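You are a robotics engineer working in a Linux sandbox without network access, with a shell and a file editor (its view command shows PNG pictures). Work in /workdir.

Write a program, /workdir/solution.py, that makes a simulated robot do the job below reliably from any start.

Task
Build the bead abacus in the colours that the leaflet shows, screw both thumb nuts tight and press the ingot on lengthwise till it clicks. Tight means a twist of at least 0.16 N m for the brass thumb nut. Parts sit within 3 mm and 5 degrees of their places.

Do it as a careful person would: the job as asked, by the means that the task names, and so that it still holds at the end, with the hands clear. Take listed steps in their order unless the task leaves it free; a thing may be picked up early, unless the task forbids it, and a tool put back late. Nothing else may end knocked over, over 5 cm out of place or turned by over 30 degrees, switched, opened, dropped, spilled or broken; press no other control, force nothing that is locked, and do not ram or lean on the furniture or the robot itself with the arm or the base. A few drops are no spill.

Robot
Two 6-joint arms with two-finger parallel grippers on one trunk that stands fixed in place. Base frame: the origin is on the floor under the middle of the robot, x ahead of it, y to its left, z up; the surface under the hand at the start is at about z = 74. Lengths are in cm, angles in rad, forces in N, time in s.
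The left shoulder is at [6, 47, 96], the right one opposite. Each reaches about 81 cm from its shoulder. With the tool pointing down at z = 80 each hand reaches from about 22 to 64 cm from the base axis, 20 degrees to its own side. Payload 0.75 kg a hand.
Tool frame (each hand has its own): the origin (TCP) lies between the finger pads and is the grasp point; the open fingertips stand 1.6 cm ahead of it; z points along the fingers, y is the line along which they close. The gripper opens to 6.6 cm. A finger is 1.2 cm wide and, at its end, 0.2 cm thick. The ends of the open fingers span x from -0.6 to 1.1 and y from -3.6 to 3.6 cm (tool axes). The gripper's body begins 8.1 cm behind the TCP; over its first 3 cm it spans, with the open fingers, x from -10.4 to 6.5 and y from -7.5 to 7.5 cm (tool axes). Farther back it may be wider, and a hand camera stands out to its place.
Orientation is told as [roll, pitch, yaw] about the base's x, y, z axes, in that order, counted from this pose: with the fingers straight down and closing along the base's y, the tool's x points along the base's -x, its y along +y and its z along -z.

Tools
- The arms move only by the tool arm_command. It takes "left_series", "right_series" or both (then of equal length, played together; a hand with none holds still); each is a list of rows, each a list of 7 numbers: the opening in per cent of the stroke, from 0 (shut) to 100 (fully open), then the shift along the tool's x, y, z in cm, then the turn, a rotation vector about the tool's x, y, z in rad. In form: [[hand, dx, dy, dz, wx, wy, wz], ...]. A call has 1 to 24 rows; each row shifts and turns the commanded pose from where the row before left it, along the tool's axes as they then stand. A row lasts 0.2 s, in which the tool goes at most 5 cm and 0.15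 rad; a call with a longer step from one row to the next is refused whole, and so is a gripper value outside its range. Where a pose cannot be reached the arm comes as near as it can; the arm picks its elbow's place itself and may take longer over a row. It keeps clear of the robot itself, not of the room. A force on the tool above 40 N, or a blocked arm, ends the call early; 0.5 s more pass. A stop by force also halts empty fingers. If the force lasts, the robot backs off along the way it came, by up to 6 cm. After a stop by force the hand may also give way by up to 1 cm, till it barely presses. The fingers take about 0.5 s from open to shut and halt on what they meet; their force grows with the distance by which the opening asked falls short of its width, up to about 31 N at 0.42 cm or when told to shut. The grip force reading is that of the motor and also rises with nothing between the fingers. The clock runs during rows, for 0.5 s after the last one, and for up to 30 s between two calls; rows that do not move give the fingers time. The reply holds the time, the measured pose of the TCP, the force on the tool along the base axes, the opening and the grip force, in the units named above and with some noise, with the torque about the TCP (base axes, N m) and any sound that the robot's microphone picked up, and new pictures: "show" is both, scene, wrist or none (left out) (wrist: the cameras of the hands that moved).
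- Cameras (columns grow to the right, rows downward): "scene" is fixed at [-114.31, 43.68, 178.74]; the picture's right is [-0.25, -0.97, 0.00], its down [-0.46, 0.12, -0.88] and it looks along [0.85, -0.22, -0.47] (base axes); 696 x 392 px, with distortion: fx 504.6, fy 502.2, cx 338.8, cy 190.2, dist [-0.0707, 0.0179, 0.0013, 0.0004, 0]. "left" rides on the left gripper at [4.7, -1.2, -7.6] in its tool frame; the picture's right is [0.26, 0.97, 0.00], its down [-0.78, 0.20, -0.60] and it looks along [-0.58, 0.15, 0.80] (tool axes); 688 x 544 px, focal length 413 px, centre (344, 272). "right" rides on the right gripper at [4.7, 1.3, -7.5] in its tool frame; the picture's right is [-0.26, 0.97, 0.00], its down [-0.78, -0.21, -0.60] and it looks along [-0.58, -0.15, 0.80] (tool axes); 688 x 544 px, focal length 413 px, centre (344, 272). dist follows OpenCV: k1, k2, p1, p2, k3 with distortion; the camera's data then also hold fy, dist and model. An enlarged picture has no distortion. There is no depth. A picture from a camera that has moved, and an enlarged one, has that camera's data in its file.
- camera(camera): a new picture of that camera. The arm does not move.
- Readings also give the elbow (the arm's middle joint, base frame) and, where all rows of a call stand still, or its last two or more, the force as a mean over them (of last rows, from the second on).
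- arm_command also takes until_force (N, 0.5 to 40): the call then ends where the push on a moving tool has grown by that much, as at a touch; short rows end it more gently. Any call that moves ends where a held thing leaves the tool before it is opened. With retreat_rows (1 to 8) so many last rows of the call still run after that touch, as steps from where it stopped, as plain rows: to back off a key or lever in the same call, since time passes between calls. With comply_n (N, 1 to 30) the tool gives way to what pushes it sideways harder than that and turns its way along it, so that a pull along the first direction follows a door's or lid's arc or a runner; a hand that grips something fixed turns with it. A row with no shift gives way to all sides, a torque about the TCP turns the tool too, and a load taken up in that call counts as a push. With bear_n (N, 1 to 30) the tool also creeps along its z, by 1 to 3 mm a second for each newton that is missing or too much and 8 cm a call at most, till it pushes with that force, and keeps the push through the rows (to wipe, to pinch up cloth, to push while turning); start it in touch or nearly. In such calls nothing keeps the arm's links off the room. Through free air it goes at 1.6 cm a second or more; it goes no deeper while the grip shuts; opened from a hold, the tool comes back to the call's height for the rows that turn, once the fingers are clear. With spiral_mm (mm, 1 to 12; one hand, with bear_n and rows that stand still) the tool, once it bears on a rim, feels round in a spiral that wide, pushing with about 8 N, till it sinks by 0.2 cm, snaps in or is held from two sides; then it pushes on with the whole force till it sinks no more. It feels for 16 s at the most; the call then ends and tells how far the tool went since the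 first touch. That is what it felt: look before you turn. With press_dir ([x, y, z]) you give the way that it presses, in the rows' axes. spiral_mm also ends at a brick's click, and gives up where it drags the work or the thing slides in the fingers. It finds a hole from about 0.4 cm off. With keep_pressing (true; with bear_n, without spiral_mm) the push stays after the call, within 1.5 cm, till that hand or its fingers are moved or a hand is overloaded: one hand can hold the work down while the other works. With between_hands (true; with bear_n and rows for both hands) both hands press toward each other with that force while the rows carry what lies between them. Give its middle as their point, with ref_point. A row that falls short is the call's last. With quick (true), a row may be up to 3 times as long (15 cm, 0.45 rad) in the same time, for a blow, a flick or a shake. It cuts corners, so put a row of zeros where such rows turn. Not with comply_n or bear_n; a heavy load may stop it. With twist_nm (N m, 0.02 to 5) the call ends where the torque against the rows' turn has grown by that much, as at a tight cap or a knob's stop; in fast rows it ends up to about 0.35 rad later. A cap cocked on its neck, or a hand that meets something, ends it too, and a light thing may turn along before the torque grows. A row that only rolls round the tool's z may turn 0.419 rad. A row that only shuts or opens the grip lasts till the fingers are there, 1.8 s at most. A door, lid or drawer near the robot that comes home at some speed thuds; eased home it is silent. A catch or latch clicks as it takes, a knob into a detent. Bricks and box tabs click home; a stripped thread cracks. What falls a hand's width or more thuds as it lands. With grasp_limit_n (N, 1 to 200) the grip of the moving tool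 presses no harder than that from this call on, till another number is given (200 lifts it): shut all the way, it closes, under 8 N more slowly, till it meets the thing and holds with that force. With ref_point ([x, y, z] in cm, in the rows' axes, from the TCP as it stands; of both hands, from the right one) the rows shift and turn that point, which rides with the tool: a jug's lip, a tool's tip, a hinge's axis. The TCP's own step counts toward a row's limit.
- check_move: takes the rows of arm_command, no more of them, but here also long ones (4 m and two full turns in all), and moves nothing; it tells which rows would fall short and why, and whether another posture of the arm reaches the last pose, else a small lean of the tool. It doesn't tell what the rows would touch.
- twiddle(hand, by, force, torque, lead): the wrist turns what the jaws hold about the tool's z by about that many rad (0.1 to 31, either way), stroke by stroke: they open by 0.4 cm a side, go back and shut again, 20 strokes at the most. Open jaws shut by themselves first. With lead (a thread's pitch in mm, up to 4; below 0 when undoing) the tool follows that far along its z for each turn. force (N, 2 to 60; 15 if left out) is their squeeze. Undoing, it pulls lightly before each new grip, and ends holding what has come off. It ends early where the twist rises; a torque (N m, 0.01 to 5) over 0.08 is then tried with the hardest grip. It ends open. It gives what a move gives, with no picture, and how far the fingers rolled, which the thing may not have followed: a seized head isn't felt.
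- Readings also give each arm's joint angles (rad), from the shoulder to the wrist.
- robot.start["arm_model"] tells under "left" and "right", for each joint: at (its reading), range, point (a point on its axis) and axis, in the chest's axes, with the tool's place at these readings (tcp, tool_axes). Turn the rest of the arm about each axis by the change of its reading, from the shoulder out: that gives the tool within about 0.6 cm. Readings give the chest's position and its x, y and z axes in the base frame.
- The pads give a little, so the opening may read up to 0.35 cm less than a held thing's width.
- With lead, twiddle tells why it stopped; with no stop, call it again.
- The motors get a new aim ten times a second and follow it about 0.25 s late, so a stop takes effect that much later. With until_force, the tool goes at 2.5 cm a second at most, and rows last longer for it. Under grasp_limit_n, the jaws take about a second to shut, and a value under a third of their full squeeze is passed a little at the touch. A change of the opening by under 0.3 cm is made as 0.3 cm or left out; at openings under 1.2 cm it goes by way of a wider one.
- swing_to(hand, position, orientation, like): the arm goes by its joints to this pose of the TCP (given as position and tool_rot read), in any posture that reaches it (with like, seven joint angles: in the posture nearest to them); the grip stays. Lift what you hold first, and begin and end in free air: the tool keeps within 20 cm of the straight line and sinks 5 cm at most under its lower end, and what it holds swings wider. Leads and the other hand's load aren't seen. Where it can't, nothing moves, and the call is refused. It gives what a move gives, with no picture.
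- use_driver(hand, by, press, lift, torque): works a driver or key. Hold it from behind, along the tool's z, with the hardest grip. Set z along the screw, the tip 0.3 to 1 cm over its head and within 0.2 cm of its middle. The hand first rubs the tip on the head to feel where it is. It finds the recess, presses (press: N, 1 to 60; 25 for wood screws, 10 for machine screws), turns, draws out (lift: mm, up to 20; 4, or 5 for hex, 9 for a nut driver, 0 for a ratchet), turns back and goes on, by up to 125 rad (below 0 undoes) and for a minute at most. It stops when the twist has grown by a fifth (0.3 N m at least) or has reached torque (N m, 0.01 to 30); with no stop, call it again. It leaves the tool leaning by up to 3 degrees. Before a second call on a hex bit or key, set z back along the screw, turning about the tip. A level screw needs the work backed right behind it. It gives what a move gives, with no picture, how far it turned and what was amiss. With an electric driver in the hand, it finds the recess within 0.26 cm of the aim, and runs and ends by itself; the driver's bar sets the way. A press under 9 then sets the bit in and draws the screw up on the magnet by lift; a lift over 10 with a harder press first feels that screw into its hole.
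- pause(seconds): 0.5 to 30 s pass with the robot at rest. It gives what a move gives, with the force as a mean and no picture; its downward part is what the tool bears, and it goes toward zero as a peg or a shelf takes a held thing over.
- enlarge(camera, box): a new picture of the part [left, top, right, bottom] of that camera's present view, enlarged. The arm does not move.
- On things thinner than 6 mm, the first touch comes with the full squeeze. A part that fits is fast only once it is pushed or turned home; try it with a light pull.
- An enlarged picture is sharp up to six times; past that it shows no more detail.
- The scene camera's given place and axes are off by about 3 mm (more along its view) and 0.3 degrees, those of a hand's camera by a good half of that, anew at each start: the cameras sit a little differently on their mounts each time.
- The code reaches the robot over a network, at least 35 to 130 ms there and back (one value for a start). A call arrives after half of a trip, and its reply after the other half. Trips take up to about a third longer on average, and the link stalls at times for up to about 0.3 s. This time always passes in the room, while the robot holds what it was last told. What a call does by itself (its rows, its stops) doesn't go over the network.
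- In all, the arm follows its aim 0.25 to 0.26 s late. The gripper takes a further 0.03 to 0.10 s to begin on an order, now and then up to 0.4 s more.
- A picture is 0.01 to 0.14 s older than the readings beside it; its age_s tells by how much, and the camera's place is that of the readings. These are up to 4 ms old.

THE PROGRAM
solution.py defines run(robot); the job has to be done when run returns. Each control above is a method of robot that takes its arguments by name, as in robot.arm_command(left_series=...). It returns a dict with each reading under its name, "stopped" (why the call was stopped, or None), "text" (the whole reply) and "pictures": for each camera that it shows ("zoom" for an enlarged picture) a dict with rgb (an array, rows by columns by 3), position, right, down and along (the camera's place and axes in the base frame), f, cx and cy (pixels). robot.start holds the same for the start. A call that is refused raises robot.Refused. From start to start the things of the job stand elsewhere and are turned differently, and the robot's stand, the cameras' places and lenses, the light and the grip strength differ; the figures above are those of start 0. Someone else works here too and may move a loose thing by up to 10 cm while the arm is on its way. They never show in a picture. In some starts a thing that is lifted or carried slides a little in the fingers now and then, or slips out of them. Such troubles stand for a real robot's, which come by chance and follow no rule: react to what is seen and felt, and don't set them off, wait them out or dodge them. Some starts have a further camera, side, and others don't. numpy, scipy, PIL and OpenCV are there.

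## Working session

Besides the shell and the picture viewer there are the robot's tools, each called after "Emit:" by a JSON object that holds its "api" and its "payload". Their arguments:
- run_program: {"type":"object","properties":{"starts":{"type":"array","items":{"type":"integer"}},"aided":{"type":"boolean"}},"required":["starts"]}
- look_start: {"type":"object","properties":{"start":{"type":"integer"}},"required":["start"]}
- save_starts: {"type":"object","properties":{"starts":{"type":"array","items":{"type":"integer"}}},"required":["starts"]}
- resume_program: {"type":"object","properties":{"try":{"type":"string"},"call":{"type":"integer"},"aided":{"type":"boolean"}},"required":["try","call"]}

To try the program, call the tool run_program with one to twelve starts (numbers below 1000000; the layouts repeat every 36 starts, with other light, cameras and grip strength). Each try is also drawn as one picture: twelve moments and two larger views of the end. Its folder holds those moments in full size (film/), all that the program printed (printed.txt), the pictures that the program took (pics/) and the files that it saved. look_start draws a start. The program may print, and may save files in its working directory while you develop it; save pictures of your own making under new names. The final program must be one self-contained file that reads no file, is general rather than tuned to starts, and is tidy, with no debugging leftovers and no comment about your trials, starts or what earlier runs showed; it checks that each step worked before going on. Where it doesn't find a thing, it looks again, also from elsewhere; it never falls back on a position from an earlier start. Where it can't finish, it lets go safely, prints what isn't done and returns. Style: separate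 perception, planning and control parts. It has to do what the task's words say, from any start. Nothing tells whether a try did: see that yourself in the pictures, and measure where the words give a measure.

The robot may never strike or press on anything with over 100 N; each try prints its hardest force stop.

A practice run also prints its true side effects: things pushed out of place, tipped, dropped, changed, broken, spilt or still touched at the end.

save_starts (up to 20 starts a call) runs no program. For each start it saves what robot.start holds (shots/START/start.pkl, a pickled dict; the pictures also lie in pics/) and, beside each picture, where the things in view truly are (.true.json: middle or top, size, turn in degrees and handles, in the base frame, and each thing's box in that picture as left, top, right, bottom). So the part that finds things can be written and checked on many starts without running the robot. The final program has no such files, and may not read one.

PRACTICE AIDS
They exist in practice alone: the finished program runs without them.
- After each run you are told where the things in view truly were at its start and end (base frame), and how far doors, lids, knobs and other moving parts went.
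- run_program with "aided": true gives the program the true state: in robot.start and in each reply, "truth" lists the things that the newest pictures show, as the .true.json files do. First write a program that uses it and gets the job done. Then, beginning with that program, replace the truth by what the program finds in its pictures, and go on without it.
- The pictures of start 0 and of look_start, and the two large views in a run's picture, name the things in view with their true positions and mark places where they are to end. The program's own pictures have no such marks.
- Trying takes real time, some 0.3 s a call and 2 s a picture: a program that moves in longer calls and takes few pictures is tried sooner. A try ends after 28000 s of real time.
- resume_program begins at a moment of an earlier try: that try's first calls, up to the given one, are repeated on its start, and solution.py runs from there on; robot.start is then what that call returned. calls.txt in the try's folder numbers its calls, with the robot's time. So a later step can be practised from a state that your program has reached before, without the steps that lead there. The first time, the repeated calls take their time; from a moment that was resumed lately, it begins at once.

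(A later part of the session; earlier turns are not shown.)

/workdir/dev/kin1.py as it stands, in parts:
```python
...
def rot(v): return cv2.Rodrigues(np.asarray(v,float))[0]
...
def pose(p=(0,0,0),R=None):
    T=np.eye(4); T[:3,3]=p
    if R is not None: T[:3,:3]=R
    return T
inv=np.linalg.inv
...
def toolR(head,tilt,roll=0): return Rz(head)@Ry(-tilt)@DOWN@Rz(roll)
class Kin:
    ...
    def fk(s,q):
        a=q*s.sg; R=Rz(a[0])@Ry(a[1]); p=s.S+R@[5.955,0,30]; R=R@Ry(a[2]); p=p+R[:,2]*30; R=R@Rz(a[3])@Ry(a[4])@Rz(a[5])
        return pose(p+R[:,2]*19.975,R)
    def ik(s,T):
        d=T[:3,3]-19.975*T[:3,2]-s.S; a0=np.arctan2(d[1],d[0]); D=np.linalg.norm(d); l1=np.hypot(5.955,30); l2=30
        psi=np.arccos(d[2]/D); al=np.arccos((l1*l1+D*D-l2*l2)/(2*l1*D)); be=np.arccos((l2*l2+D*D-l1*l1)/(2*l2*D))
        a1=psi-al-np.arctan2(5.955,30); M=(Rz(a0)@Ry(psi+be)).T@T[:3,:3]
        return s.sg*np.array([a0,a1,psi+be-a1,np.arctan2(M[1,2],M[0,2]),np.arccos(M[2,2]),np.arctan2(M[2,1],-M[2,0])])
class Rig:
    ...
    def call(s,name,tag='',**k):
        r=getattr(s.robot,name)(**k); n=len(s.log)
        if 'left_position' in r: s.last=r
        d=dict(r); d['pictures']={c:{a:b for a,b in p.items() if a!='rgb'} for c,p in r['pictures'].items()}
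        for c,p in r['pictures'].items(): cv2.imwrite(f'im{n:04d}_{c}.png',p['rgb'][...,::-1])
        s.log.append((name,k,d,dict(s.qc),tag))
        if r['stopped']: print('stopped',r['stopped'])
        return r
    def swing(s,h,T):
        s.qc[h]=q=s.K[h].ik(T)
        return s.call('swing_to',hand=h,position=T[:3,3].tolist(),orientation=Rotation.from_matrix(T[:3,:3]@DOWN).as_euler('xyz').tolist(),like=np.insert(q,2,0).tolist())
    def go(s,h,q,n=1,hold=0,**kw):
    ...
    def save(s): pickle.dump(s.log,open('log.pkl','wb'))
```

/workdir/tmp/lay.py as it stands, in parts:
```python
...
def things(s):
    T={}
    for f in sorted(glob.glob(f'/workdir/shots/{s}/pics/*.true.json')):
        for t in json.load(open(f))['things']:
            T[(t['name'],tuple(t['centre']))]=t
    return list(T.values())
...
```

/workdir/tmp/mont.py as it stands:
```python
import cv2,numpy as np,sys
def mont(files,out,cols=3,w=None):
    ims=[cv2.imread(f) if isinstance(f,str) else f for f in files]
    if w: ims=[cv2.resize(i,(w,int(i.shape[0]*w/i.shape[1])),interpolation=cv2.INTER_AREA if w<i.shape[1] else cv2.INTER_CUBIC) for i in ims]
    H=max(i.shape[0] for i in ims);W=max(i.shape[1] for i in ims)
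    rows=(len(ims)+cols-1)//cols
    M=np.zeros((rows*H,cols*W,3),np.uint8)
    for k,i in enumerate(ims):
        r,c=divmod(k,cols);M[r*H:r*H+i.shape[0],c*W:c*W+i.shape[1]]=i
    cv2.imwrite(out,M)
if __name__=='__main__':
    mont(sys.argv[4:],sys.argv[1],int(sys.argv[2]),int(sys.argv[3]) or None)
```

View /workdir/tmp/m1.png

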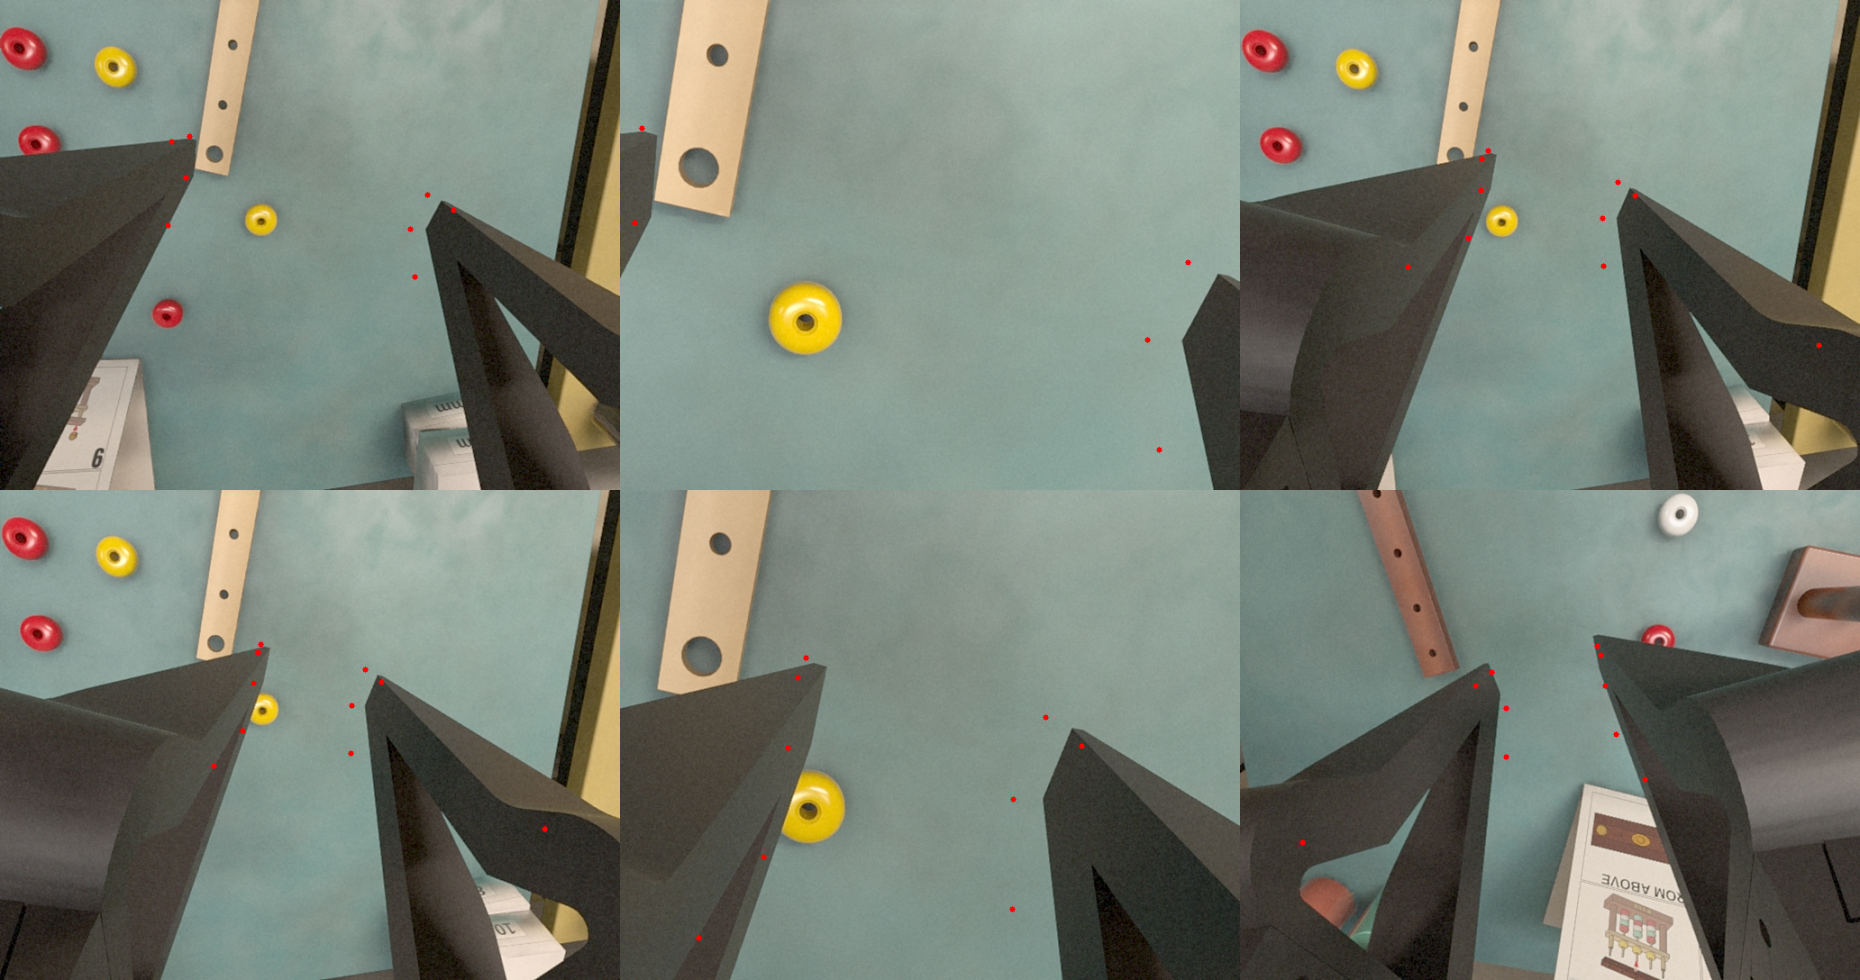

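```bash
cd /workdir; ls; ls dev tmp runs; cat dev/kin1.py
```

```text
dev
pics
runs
shots
solution.py
start0
tmp
dev:
__pycache__
kin0.py
kin1.py
rig0.py
vis0.py

runs:
002_start1
004_start0
005_start0
006_start16
006_start2
006_start23
007_start23
007_start4
008_start23

tmp:
007_right.png
a1.py
a2.py
a3.py
a4.py
a5.py
a6.py
a7.py
a8.py
a9.py
b1.py
b2.py
cal.pkl
lay.py
m1.png
m2.png
mont.py
p.png
z_right.png
import numpy as np, pickle, cv2, time, os
from scipy.spatial.transform import Rotation
def rot(v): return cv2.Rodrigues(np.asarray(v,float))[0]
def rotvec(R): return Rotation.from_matrix(R).as_rotvec()
def pose(p=(0,0,0),R=None):
    T=np.eye(4); T[:3,3]=p
    if R is not None: T[:3,:3]=R
    return T
inv=np.linalg.inv
DOWN=np.diag([-1.,1,-1]); J=[0,1,3,4,5,6]
def Rz(a): return rot([0,0,a])
def Ry(a): return rot([0,a,0])
def toolR(head,tilt,roll=0): return Rz(head)@Ry(-tilt)@DOWN@Rz(roll)
class Kin:
    def __init__(s,h):
        s.S=np.array([6,47 if h=='left' else -47,96.]); s.sg=np.array([-1,1,1,-1,1,-1]) if h=='left' else np.ones(6)
    def fk(s,q):
        a=q*s.sg; R=Rz(a[0])@Ry(a[1]); p=s.S+R@[5.955,0,30]; R=R@Ry(a[2]); p=p+R[:,2]*30; R=R@Rz(a[3])@Ry(a[4])@Rz(a[5])
        return pose(p+R[:,2]*19.975,R)
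    def ik(s,T):
        d=T[:3,3]-19.975*T[:3,2]-s.S; a0=np.arctan2(d[1],d[0]); D=np.linalg.norm(d); l1=np.hypot(5.955,30); l2=30
        psi=np.arccos(d[2]/D); al=np.arccos((l1*l1+D*D-l2*l2)/(2*l1*D)); be=np.arccos((l2*l2+D*D-l1*l1)/(2*l2*D))
        a1=psi-al-np.arctan2(5.955,30); M=(Rz(a0)@Ry(psi+be)).T@T[:3,:3]
        return s.sg*np.array([a0,a1,psi+be-a1,np.arctan2(M[1,2],M[0,2]),np.arccos(M[2,2]),np.arctan2(M[2,1],-M[2,0])])
class Rig:
    def __init__(s,robot):
        s.robot=robot; s.K={h:Kin(h) for h in ('left','right')}; s.qc={}; s.grip={'left':100,'right':100}; s.log=[]; s.last=robot.start
    def q(s,h): return np.array(s.last[h+'_joint angles'])[J]
    def call(s,name,tag='',**k):
        r=getattr(s.robot,name)(**k); n=len(s.log)
        if 'left_position' in r: s.last=r
        d=dict(r); d['pictures']={c:{a:b for a,b in p.items() if a!='rgb'} for c,p in r['pictures'].items()}
        for c,p in r['pictures'].items(): cv2.imwrite(f'im{n:04d}_{c}.png',p['rgb'][...,::-1])
        s.log.append((name,k,d,dict(s.qc),tag))
        if r['stopped']: print('stopped',r['stopped'])
        return r
    def swing(s,h,T):
        s.qc[h]=q=s.K[h].ik(T)
        return s.call('swing_to',hand=h,position=T[:3,3].tolist(),orientation=Rotation.from_matrix(T[:3,:3]@DOWN).as_euler('xyz').tolist(),like=np.insert(q,2,0).tolist())
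    def go(s,h,q,n=1,hold=0,**kw):
        K=s.K[h]; q0=s.qc[h]
        while True:
            Ts=[K.fk(q0+(q-q0)*i/n) for i in range(n+1)]; D=[inv(a)@b for a,b in zip(Ts,Ts[1:])]
            rows=[[s.grip[h],*d[:3,3],*rotvec(d[:3,:3])] for d in D]; A=np.array(rows)
            if np.linalg.norm(A[:,1:4],axis=1).max()<4.9 and np.linalg.norm(A[:,4:],axis=1).max()<.148: break
            n+=1
        rows=A.tolist()+[[s.grip[h],0,0,0,0,0,0]]*hold; s.qc[h]=q
        for i in range(0,len(rows),24): r=s.call('arm_command',**{h+'_series':rows[i:i+24]},**(kw if i+24>=len(rows) else {}))
        return r
    def to(s,h,T,**kw): return s.go(h,s.K[h].ik(T),**kw)
    def save(s): pickle.dump(s.log,open('log.pkl','wb'))
```

```bash
cd /workdir; cat solution.py; cat dev/vis0.py; cat tmp/b2.py; cat tmp/lay.py
```

```text
import sys; sys.path.insert(0,'/workdir/dev')
from kin1 import *
def run(robot):
    g=Rig(robot); rad=np.radians; K=g.K['left']
    dq=rad([1.38,1.17,-1.4,-4.07,0.97,0.39]); C=pose([4.71,-1.23,-7.63],rot([-0.5438,-0.4185,1.2642]))
    g.swing('right',pose([42,-45,105],toolR(0,0))); g.swing('left',pose([38,25,100],toolR(rad(-35),0)))
    def look(P,head,tilt,dist,w,tag):
        R=toolR(rad(head),rad(tilt)); d=R@rot([0,-rad(17),0])@[0,0,1]; T=pose(np.array(P)-d*dist-R@C[:3,3],R)
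        q=K.ik(T)-dq; assert np.isfinite(q).all() and abs(q[5])<3,(tag,q)
        g.go('left',q+[0,-.02,-.01,0,0,0],hold=2)
        Tc=K.fk(g.q('left')+dq)@C; Q=inv(Tc)@np.r_[P,1]; u=Q[:2]/Q[2]*413.4+[344,272]; w=w/Q[2]*413.4
        g.call('enlarge',camera='left',box=[int(max(0,u[0]-w)),int(max(0,u[1]-w*.79)),int(u[0]+w),int(u[1]+w*.79)],tag=(tag,P,Tc))
    ing=[52.5,11.9,75.2]; nut=[40.3,14.6,75.1]; bead=[57.1,20.1,74.8]
    look(ing,-24,-15,22,3.3,'ingot'); look(ing,-24,62,24,3.3,'ingot'); look(ing,-100,58,22,3.3,'ingot')
    look(bead,-24,62,24,3.3,'bead'); look(bead,-24,-15,20,3,'bead')
    look(nut,-60,62,24,3.3,'nut');look(nut,-60,20,20,3,'nut')
    look([45.6,21.4,75.2],3,-15,34,11,'beam');look([45.3,27,75.2],3,5,22,5,'beam')
    look([46,3,90],-75,50,22,4,'post')
    g.save()
import sys; sys.path.insert(0,'/workdir/dev')
from kin0 import *
import cv2
from scipy import ndimage as ndi
class Cam:
    def __init__(s,p):
        s.rgb=p['rgb']; s.f=p['f']; s.c=np.array([p['cx'],p['cy']])-0.5; s.t=np.array(p['position'],float)
        U,_,V=np.linalg.svd(np.c_[p['right'],p['down'],p['along']]); s.R=U@V
        s.t0=s.t.copy(); s.R0=s.R.copy()
        s.img=cv2.GaussianBlur(s.rgb.astype(np.float32),(0,0),0.7)
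    def proj(s,P):
        Q=(np.asarray(P)-s.t)@s.R; return Q[...,:2]/Q[...,2:]*s.f+s.c
    def ray(s,uv):
        uv=np.asarray(uv,float); return np.concatenate([(uv-s.c)/s.f,np.ones(uv.shape[:-1]+(1,))],-1)@s.R.T
    def hit(s,uv,z):
        d=s.ray(uv); return s.t+d*((z-s.t[2])/d[...,2:])
    def samp(s,uv,img=None):
        img=s.img if img is None else img
        return cv2.remap(img,uv[...,0].astype(np.float32),uv[...,1].astype(np.float32),cv2.INTER_LINEAR,borderMode=cv2.BORDER_REPLICATE)
def lathe(prof,n=48):
    a=np.arange(n)*2*np.pi/n
    return np.array([[r*np.cos(t),r*np.sin(t),z] for r,z in prof for t in a])
def beadpts(R=1.45,H=1.6,e=0.65):
    a=np.linspace(0,np.pi/2,7)
    return lathe([(R-e+e*np.cos(t),sg*(H/2-e+e*np.sin(t))) for t in a for sg in (1,-1)])
def outline(cam,P,step=3):
    uv=cam.proj(P); h=cv2.convexHull(uv.astype(np.float32),returnPoints=False).ravel()
    a=uv[h]; b=np.roll(a,-1,0); L=np.linalg.norm(b-a,axis=1); S=np.r_[0,np.cumsum(L)]
    n=int(np.clip(S[-1]/step,16,200)); s=(np.arange(n)+.5)*S[-1]/n; k=np.searchsorted(S,s)-1; w=((s-S[k])/L[k])[:,None]
    A=P[h];B=np.roll(A,-1,0); d=(b-a)[k]/L[k,None]; N=np.c_[d[:,1],-d[:,0]]
    return A[k]*(1-w)+B[k]*w,N
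def edges(cam,uv,N,rad,step=0.5):
    s=np.arange(-rad-1,rad+1.01,step); V=cam.samp(uv[:,None]+N[:,None]*s[None,:,None])
    G=np.linalg.norm(V[:,2:]-V[:,:-2],axis=-1); k=G[:,1:-1].argmax(1)+1; i=np.arange(len(uv))
    a,b,c=G[i,k-1],G[i,k],G[i,k+1]; off=np.clip(0.5*(a-c)/np.minimum(a-2*b+c,-1e-6),-.5,.5)
    H,W=cam.rgb.shape[:2]; ok=(uv[:,0]>rad+1)&(uv[:,0]<W-rad-2)&(uv[:,1]>rad+1)&(uv[:,1]<H-rad-2)&(b>=a)&(b>=c)
    return s[k+1]+off*step,b*ok
def blobs(cam):
    I=cam.img+4; L=np.log(I); u=L[...,0]-L[...,1]; v=L[...,2]-L[...,1]; g=L[...,1]
    tab=(u<-0.12)&(I[...,1]>45)
    k=lambda a:cv2.GaussianBlur(cv2.resize(a,None,fx=.25,fy=.25,interpolation=cv2.INTER_AREA),(0,0),8)
    w=k(tab.astype(np.float32))+1e-4
    bg=[cv2.resize(k(a*tab)/w,a.shape[::-1]) for a in (u,v,g)]
    fg=((u-bg[0]>0.2)&(I.max(2)>70))|(g-bg[2]>0.2)
    fg=ndi.binary_fill_holes(ndi.binary_closing(fg,iterations=2)); fg=ndi.binary_opening(fg,iterations=3)
    n,lab,st,ce=cv2.connectedComponentsWithStats(fg.astype(np.uint8)); out=[]
    for i in range(1,n):
        P=cam.hit(ce[i],74.8)
        if (P-cam.t)@cam.R[:,2]<0: continue
        A=cv2.contourArea(cv2.convexHull(cam.proj(P+BP).astype(np.float32)))
        if 0.7<st[i,4]/A<1.35: out.append(ce[i])
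    return np.array(out)
BP=beadpts()
import sys; sys.path.insert(0,'/workdir/dev');sys.path.insert(0,'/workdir/tmp')
from kin1 import *
from vis0 import Cam
from mont import mont
d='runs/008_start23/'; L=pickle.load(open(d+'log.pkl','rb')); ims=[]
for i,(n,k,r,qc,tag) in enumerate(L):
    if n!='enlarge': continue
    name,P,Tc=tag; P=np.array(P); p=r['pictures']['zoom']; p['rgb']=cv2.imread(d+f'im{i:04d}_zoom.png'); cam=Cam(p); cam.t=Tc[:3,3]; cam.R=Tc[:3,:3]
    v=P-cam.t; D=np.linalg.norm(v); v/=D; ex=np.cross(v,[0,0,1]); ex/=np.linalg.norm(ex); ey=np.cross(ex,v)
    S=80 if name not in('beam','post') else 55
    if abs(v[2])>.99: ex=np.array([0,-1,0.]) if name=='beam' else np.array([np.cos(1.152),np.sin(1.152),0]); ey=np.cross(ex,v)
    if name=='beam' and D>30: S=21
    xs=(np.arange(480)-240)/S; G=P+xs[None,:,None]*ex-xs[:,None,None]*ey
    im=cam.samp(cam.proj(G),cam.rgb); im=(255*(im/255)**.7).astype(np.uint8); o=im.copy()
    for x in range(-11,12):
        cv2.line(o,(240+x*S,0),(240+x*S,480),(255,255,255)); cv2.line(o,(0,240+x*S),(480,240+x*S),(255,255,255))
    im=cv2.addWeighted(im,.65,o,.35,0); cv2.putText(im,f'{name} el {np.degrees(np.arcsin(-v[2])):.0f} D {D:.1f} S {S}',(5,18),0,.6,(0,0,0),2); ims.append(im)
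mont(ims,'tmp/m1.png',4)
import json,glob,pickle,numpy as np
def things(s):
    T={}
    for f in sorted(glob.glob(f'/workdir/shots/{s}/pics/*.true.json')):
        for t in json.load(open(f))['things']:
            T[(t['name'],tuple(t['centre']))]=t
    return list(T.values())
if __name__=='__main__':
  names=set()
  for s in range(36):
    T=things(s)
    st=pickle.load(open(f'shots/{s}/start.pkl','rb'))
    B=np.array([t['centre'] for t in T if 'bead' in t['name']])
    d=np.minimum(np.hypot(B[:,0]-6,B[:,1]-47),np.hypot(B[:,0]-6,B[:,1]+47))
    f=[t for t in T if 'foot' in t['name']]
    for t in T: names.add((t['name'],tuple(t['size']),tuple(t['foot_top_z'])))
    print(s,len(B),'x',B[:,0].min(),B[:,0].max(),'y',B[:,1].min(),B[:,1].max(),'maxreach %.1f'%d.max(),[(t['name'][-5:],t['centre'][:2],t['yaw']) for t in T if 'bead' not in t['name']],st['left_position'],st['right_position'],st['chest position'],np.round(st['pictures']['scene']['position']),st['pictures']['left']['f'])
  for n in sorted(names):print(n)
```

```bash
cd /workdir; python3 - <<'E'
import sys; sys.path.insert(0,'tmp')
from lay import things
for t in things(23): print({k:v for k,v in t.items() if k not in('box',)})
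E
cat > solution.py <<'E'
import sys; sys.path.insert(0,'/workdir/dev')
from kin1 import *
rad=np.radians
dq=rad([1.38,1.17,-1.4,-4.07,0.97,0.39]); C=pose([4.71,-1.23,-7.63],rot([-0.5438,-0.4185,1.2642]))
ing=[52.5,11.9,75.2]; nut=[40.3,14.6,75.1]; bead=[57.1,20.1,74.8]
LOOKS=[(ing,-24,5,20,3.3,'ingot'),(ing,-24,62,24,3.3,'ingot'),(ing,-100,58,22,3.3,'ingot'),(bead,-24,62,24,3.3,'bead'),(bead,-24,0,19,3,'bead'),(nut,-60,62,24,3.3,'nut'),(nut,-60,10,20,3,'nut'),([45.6,21.4,75.2],3,-5,32,11,'beam'),([45.3,27,75.2],3,0,20,5,'beam'),([46,3,90],-75,50,22,4,'post')]
def plan(K,P,head,tilt,dist):
    R=toolR(rad(head),rad(tilt)); d=R@rot([0,-rad(17),0])@[0,0,1]; T=pose(np.array(P)-d*dist-R@C[:3,3],R)
    return T,K.ik(T)-dq
def run(robot):
    g=Rig(robot); K=g.K['left']
    g.swing('right',pose([42,-45,105],toolR(0,0))); g.swing('left',pose([38,25,100],toolR(rad(-35),0)))
    for P,head,tilt,dist,w,tag in LOOKS:
        T,q=plan(K,P,head,tilt,dist)
        g.go('left',q+[0,-.02,-.01,0,0,0],hold=2)
        Tc=K.fk(g.q('left')+dq)@C; Q=inv(Tc)@np.r_[P,1]; u=Q[:2]/Q[2]*413.4+[344,272]; w=w/Q[2]*413.4
        g.call('enlarge',camera='left',box=[int(max(0,u[0]-w)),int(max(0,u[1]-w*.79)),int(u[0]+w),int(u[1]+w*.79)],tag=(tag,P,Tc))
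        g.save()
if __name__=='__main__':
    for P,head,tilt,dist,w,tag in LOOKS:
        T,q=plan(Kin('left'),P,head,tilt,dist); print(tag,T[:3,3].round(1),q.round(2))
E
python3 solution.py
```

```text
{'name': 'abacus foot', 'centre': [46.0, -3.0, 82.7], 'size': [20.5, 7.5, 17.4], 'yaw': -90.0, 'tilt': 0, 'foot_top_z': [74.0, 91.4]}
{'name': 'abacus bead', 'centre': [54.2, -14.1, 74.8], 'size': [2.9, 2.9, 1.6], 'yaw': -56.0, 'tilt': 0, 'foot_top_z': [74.0, 75.6]}
{'name': 'abacus bead', 'centre': [38.5, -27.3, 74.8], 'size': [2.9, 2.9, 1.6], 'yaw': -162.0, 'tilt': 0, 'foot_top_z': [74.0, 75.6]}
{'name': 'abacus bead', 'centre': [57.1, 20.1, 74.8], 'size': [2.9, 2.9, 1.6], 'yaw': 84.0, 'tilt': 0, 'foot_top_z': [74.0, 75.6]}
{'name': 'abacus bead', 'centre': [34.2, 30.4, 74.8], 'size': [2.9, 2.9, 1.6], 'yaw': -42.0, 'tilt': 0, 'foot_top_z': [74.0, 75.6]}
{'name': 'abacus bead', 'centre': [31.2, -19.3, 74.8], 'size': [2.9, 2.9, 1.6], 'yaw': 120.0, 'tilt': 0, 'foot_top_z': [74.0, 75.6]}
{'name': 'abacus bead', 'centre': [38.0, -5.6, 74.8], 'size': [2.9, 2.9, 1.6], 'yaw': -122.0, 'tilt': 0, 'foot_top_z': [74.0, 75.6]}
{'name': 'abacus bead', 'centre': [39.7, -19.8, 74.8], 'size': [2.9, 2.9, 1.6], 'yaw': 164.0, 'tilt': 0, 'foot_top_z': [74.0, 75.6]}
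{'name': 'abacus bead', 'centre': [30.7, -12.1, 74.8], 'size': [2.9, 2.9, 1.6], 'yaw': 91.0, 'tilt': 0, 'foot_top_z': [74.0, 75.6]}
{'name': 'abacus beam', 'centre': [45.6, 21.4, 74.6], 'size': [19.6, 2.7, 1.2], 'yaw': -87.0, 'tilt': 0, 'foot_top_z': [74.0, 75.2]}
{'name': 'abacus top rail', 'centre': [60.5, -32.5, 74.7], 'size': [20.5, 3.0, 1.4], 'yaw': -8.0, 'tilt': 0, 'foot_top_z': [74.0, 75.4]}
{'name': 'brass thumb nut', 'centre': [40.3, 14.6, 75.1], 'size': [2.4, 2.4, 2.2], 'yaw': -90.0, 'tilt': 0, 'foot_top_z': [74.0, 76.2]}
{'name': 'brass thumb nut', 'centre': [55.3, -4.8, 75.1], 'size': [2.4, 2.4, 2.2], 'yaw': 177.0, 'tilt': 0, 'foot_top_z': [74.0, 76.2]}
{'name': 'lucky ingot', 'centre': [52.5, 11.9, 75.2], 'size': [4.0, 2.7, 2.4], 'yaw': 66.0, 'tilt': 0, 'foot_top_z': [74.0, 76.4]}
{'name': 'leaflet', 'centre': [69.1, -5.7, 87.3], 'size': [42.0, 19.3, 26.5], 'yaw': -86.0, 'tilt': 0, 'foot_top_z': [74.0, 100.5]}
ingot [51.  13.9 86.6] [0.62 0.74 1.07 0.05 1.23 0.22]
ingot [39.7 19.  80.4] [ 0.85  0.51  2.4  -2.54  0.86  3.  ]
ingot [55.8 23.8 80.8] [ 0.1   0.95  1.21  1.14  1.3  -2.11]
bead [44.3 27.2 80. ] [ 0.5   0.51  2.46 -2.96  0.89  3.11]
bead [56.8 21.6 85.3] [0.44 0.88 0.85 0.07 1.4  0.04]
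nut [34.1 27.9 80.3] [ 0.17  0.47  2.67  2.36  1.06 -3.14]
nut [39.8 17.9 86.2] [ 0.66  0.34  1.81  0.15  0.82 -0.42]
beam [42.9 22.5 98.5] [0.54 0.33 1.37 0.12 1.5  0.6 ]
beam [44.1 28.2 86.7] [0.43 0.36 1.75 0.07 1.03 0.5 ]
post [44.2 14.3 97.3] [ 0.46  0.19  1.87  1.11  0.69 -1.53]
```

```bash
cd /workdir; cat > solution.py <<'E'
import sys; sys.path.insert(0,'/workdir/dev')
from kin1 import *
rad=np.radians
dq=rad([1.38,1.17,-1.4,-4.07,0.97,0.39]); C=pose([4.71,-1.23,-7.63],rot([-0.5438,-0.4185,1.2642]))
ing=[52.5,11.9,75.2]; nut=[40.3,14.6,75.1]; bead=[57.1,20.1,74.8]
LOOKS=[(ing,-24,0,17,20,3.3,'ingot'),(ing,-24,25,45,30,3.3,'ingot'),(ing,-108,25,45,28,3.3,'ingot'),(bead,-24,25,45,30,3.3,'bead'),(bead,-24,-5,17,19,3,'bead'),(nut,-40,25,45,28,3.3,'nut'),(nut,-60,0,17,20,3,'nut'),([45.6,21.4,75.2],3,-5,17,32,11,'beam'),([45.3,27,75.2],3,0,17,20,5,'beam'),([46,3,90],-60,25,45,22,4,'post')]
def plan(K,P,head,tilt,off,dist):
    R=toolR(rad(head),rad(tilt)); d=R@np.array([-np.sin(rad(off)),1.23/dist,np.cos(rad(off))]); T=pose(np.array(P)-d*dist-R@C[:3,3],R)
    return T,K.ik(T)-dq
def run(robot):
    g=Rig(robot); K=g.K['left']
    g.swing('right',pose([42,-45,105],toolR(0,0))); g.swing('left',pose([38,25,100],toolR(rad(-35),0)))
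    for P,head,tilt,off,dist,w,tag in LOOKS:
        T,q=plan(K,P,head,tilt,off,dist)
        g.go('left',q+[0,-.02,-.01,0,0,0],hold=2)
        Tc=K.fk(g.q('left')+dq)@C; Q=inv(Tc)@np.r_[P,1]; u=Q[:2]/Q[2]*413.4+[344,272]; w=w/Q[2]*413.4
        g.call('enlarge',camera='left',box=[int(max(0,u[0]-w)),int(max(0,u[1]-w*.79)),int(u[0]+w),int(u[1]+w*.79)],tag=(tag,P,Tc))
        g.save()
if __name__=='__main__':
    for P,head,tilt,off,dist,w,tag in LOOKS:
        T,q=plan(Kin('left'),P,head,tilt,off,dist); print(tag,T[:3,3].round(1),q.round(2))
E
python3 solution.py
```

```text
ingot [51.5 12.4 86.7] [0.63 0.89 0.79 0.07 1.45 0.23]
ingot [33.6 20.3 80.5] [ 0.84  0.25  2.3  -0.67  0.25  1.13]
ingot [58.3 29.8 79.9] [ 0.14  0.92  1.03  0.52  1.28 -1.87]
bead [38.2 28.5 80.1] [ 0.53  0.22  2.37 -0.36  0.12  0.54]
bead [57.2 20.1 85.4] [0.46 1.1  0.42 0.08 1.69 0.06]
nut [25.9 26.7 79.8] [ 0.81  0.06  2.69 -1.96  0.05  2.16]
nut [39.7 15.6 86.6] [ 0.73  0.46  1.57  0.07  1.1  -0.3 ]
beam [43.  21.3 98.5] [0.56 0.36 1.33 0.12 1.51 0.63]
beam [44.2 26.9 86.7] [0.46 0.37 1.72 0.07 1.04 0.53]
post [39.4 14.4 92.6] [ 0.69  0.18  1.86  0.29  0.68 -0.48]
```

```bash
cd /workdir; sed -i 's/,25,45,30,/,10,52,30,/g; s/,25,45,28,/,10,52,29,/g' solution.py; python3 solution.py
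```

```text
ingot [51.5 12.4 86.7] [0.63 0.89 0.79 0.07 1.45 0.23]
ingot [33.7 20.2 82.6] [ 0.78  0.25  2.1  -0.04  0.62  0.46]
ingot [58.6 30.6 82.1] [ 0.22  0.84  1.04  0.25  1.26 -1.71]
bead [38.3 28.4 82.2] [0.51 0.23 2.16 0.04 0.57 0.13]
bead [57.2 20.1 85.4] [0.46 1.1  0.42 0.08 1.69 0.06]
nut [25.3 27.2 82. ] [ 0.79 -0.    2.52  0.03  0.44  0.15]
nut [39.7 15.6 86.6] [ 0.73  0.46  1.57  0.07  1.1  -0.3 ]
beam [43.  21.3 98.5] [0.56 0.36 1.33 0.12 1.51 0.63]
beam [44.2 26.9 86.7] [0.46 0.37 1.72 0.07 1.04 0.53]
post [39.4 14.4 92.6] [ 0.69  0.18  1.86  0.29  0.68 -0.48]
```

Emit:
{"api": "run_program", "payload": {"starts": [23], "aided": true}}

```text
start 23: the program ran to its end; ended at 29 s after 22 calls; force stops 0; side effects: none; picture: runs/009_start23/film.png
truly, at the start (base frame, cm): abacus foot middle [46.0, -3.0, 82.7], turned -90.0 degrees; abacus bead middle [54.2, -14.1, 74.8], turned -56.0 degrees; abacus bead middle [38.5, -27.3, 74.8], turned -162.0 degrees; abacus bead middle [57.1, 20.1, 74.8], turned 84.0 degrees; abacus bead middle [34.2, 30.4, 74.8], turned -42.0 degrees; abacus bead middle [31.2, -19.3, 74.8], turned 120.0 degrees; abacus bead middle [38.0, -5.6, 74.8], turned -122.0 degrees; abacus bead middle [39.7, -19.8, 74.8], turned 164.0 degrees; abacus bead middle [30.7, -12.1, 74.8], turned 91.0 degrees; abacus beam middle [45.6, 21.4, 74.6], turned -87.0 degrees; abacus top rail middle [60.5, -32.5, 74.7], turned -8.0 degrees; brass thumb nut middle [40.3, 14.6, 75.1], turned -90.0 degrees; brass thumb nut middle [55.3, -4.8, 75.1], turned 177.0 degrees; lucky ingot middle [52.5, 11.9, 75.2], turned 66.0 degrees; leaflet middle [69.1, -5.7, 87.3], turned -86.0 degrees
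truly, at the end (base frame, cm): abacus foot middle [46.0, -3.0, 82.7], turned -90.0 degrees; abacus bead middle [57.1, 20.1, 74.8], turned 84.0 degrees; abacus bead middle [34.2, 30.4, 74.8], turned -42.0 degrees; abacus beam middle [45.6, 21.4, 74.6], turned -87.0 degrees; abacus top rail middle [60.5, -32.5, 74.7], turned -8.0 degrees; brass thumb nut middle [40.3, 14.6, 75.1], turned -90.0 degrees; lucky ingot middle [52.5, 11.9, 75.2], turned 66.0 degrees; leaflet middle [69.1, -5.7, 87.3], turned -86.0 degrees
```

```bash
cd /workdir; sed -i 's/008_start23/009_start23/' tmp/b2.py; rm tmp/m1.png; python3 tmp/b2.py; ls tmp/m1.png
```

```text
tmp/m1.png
```

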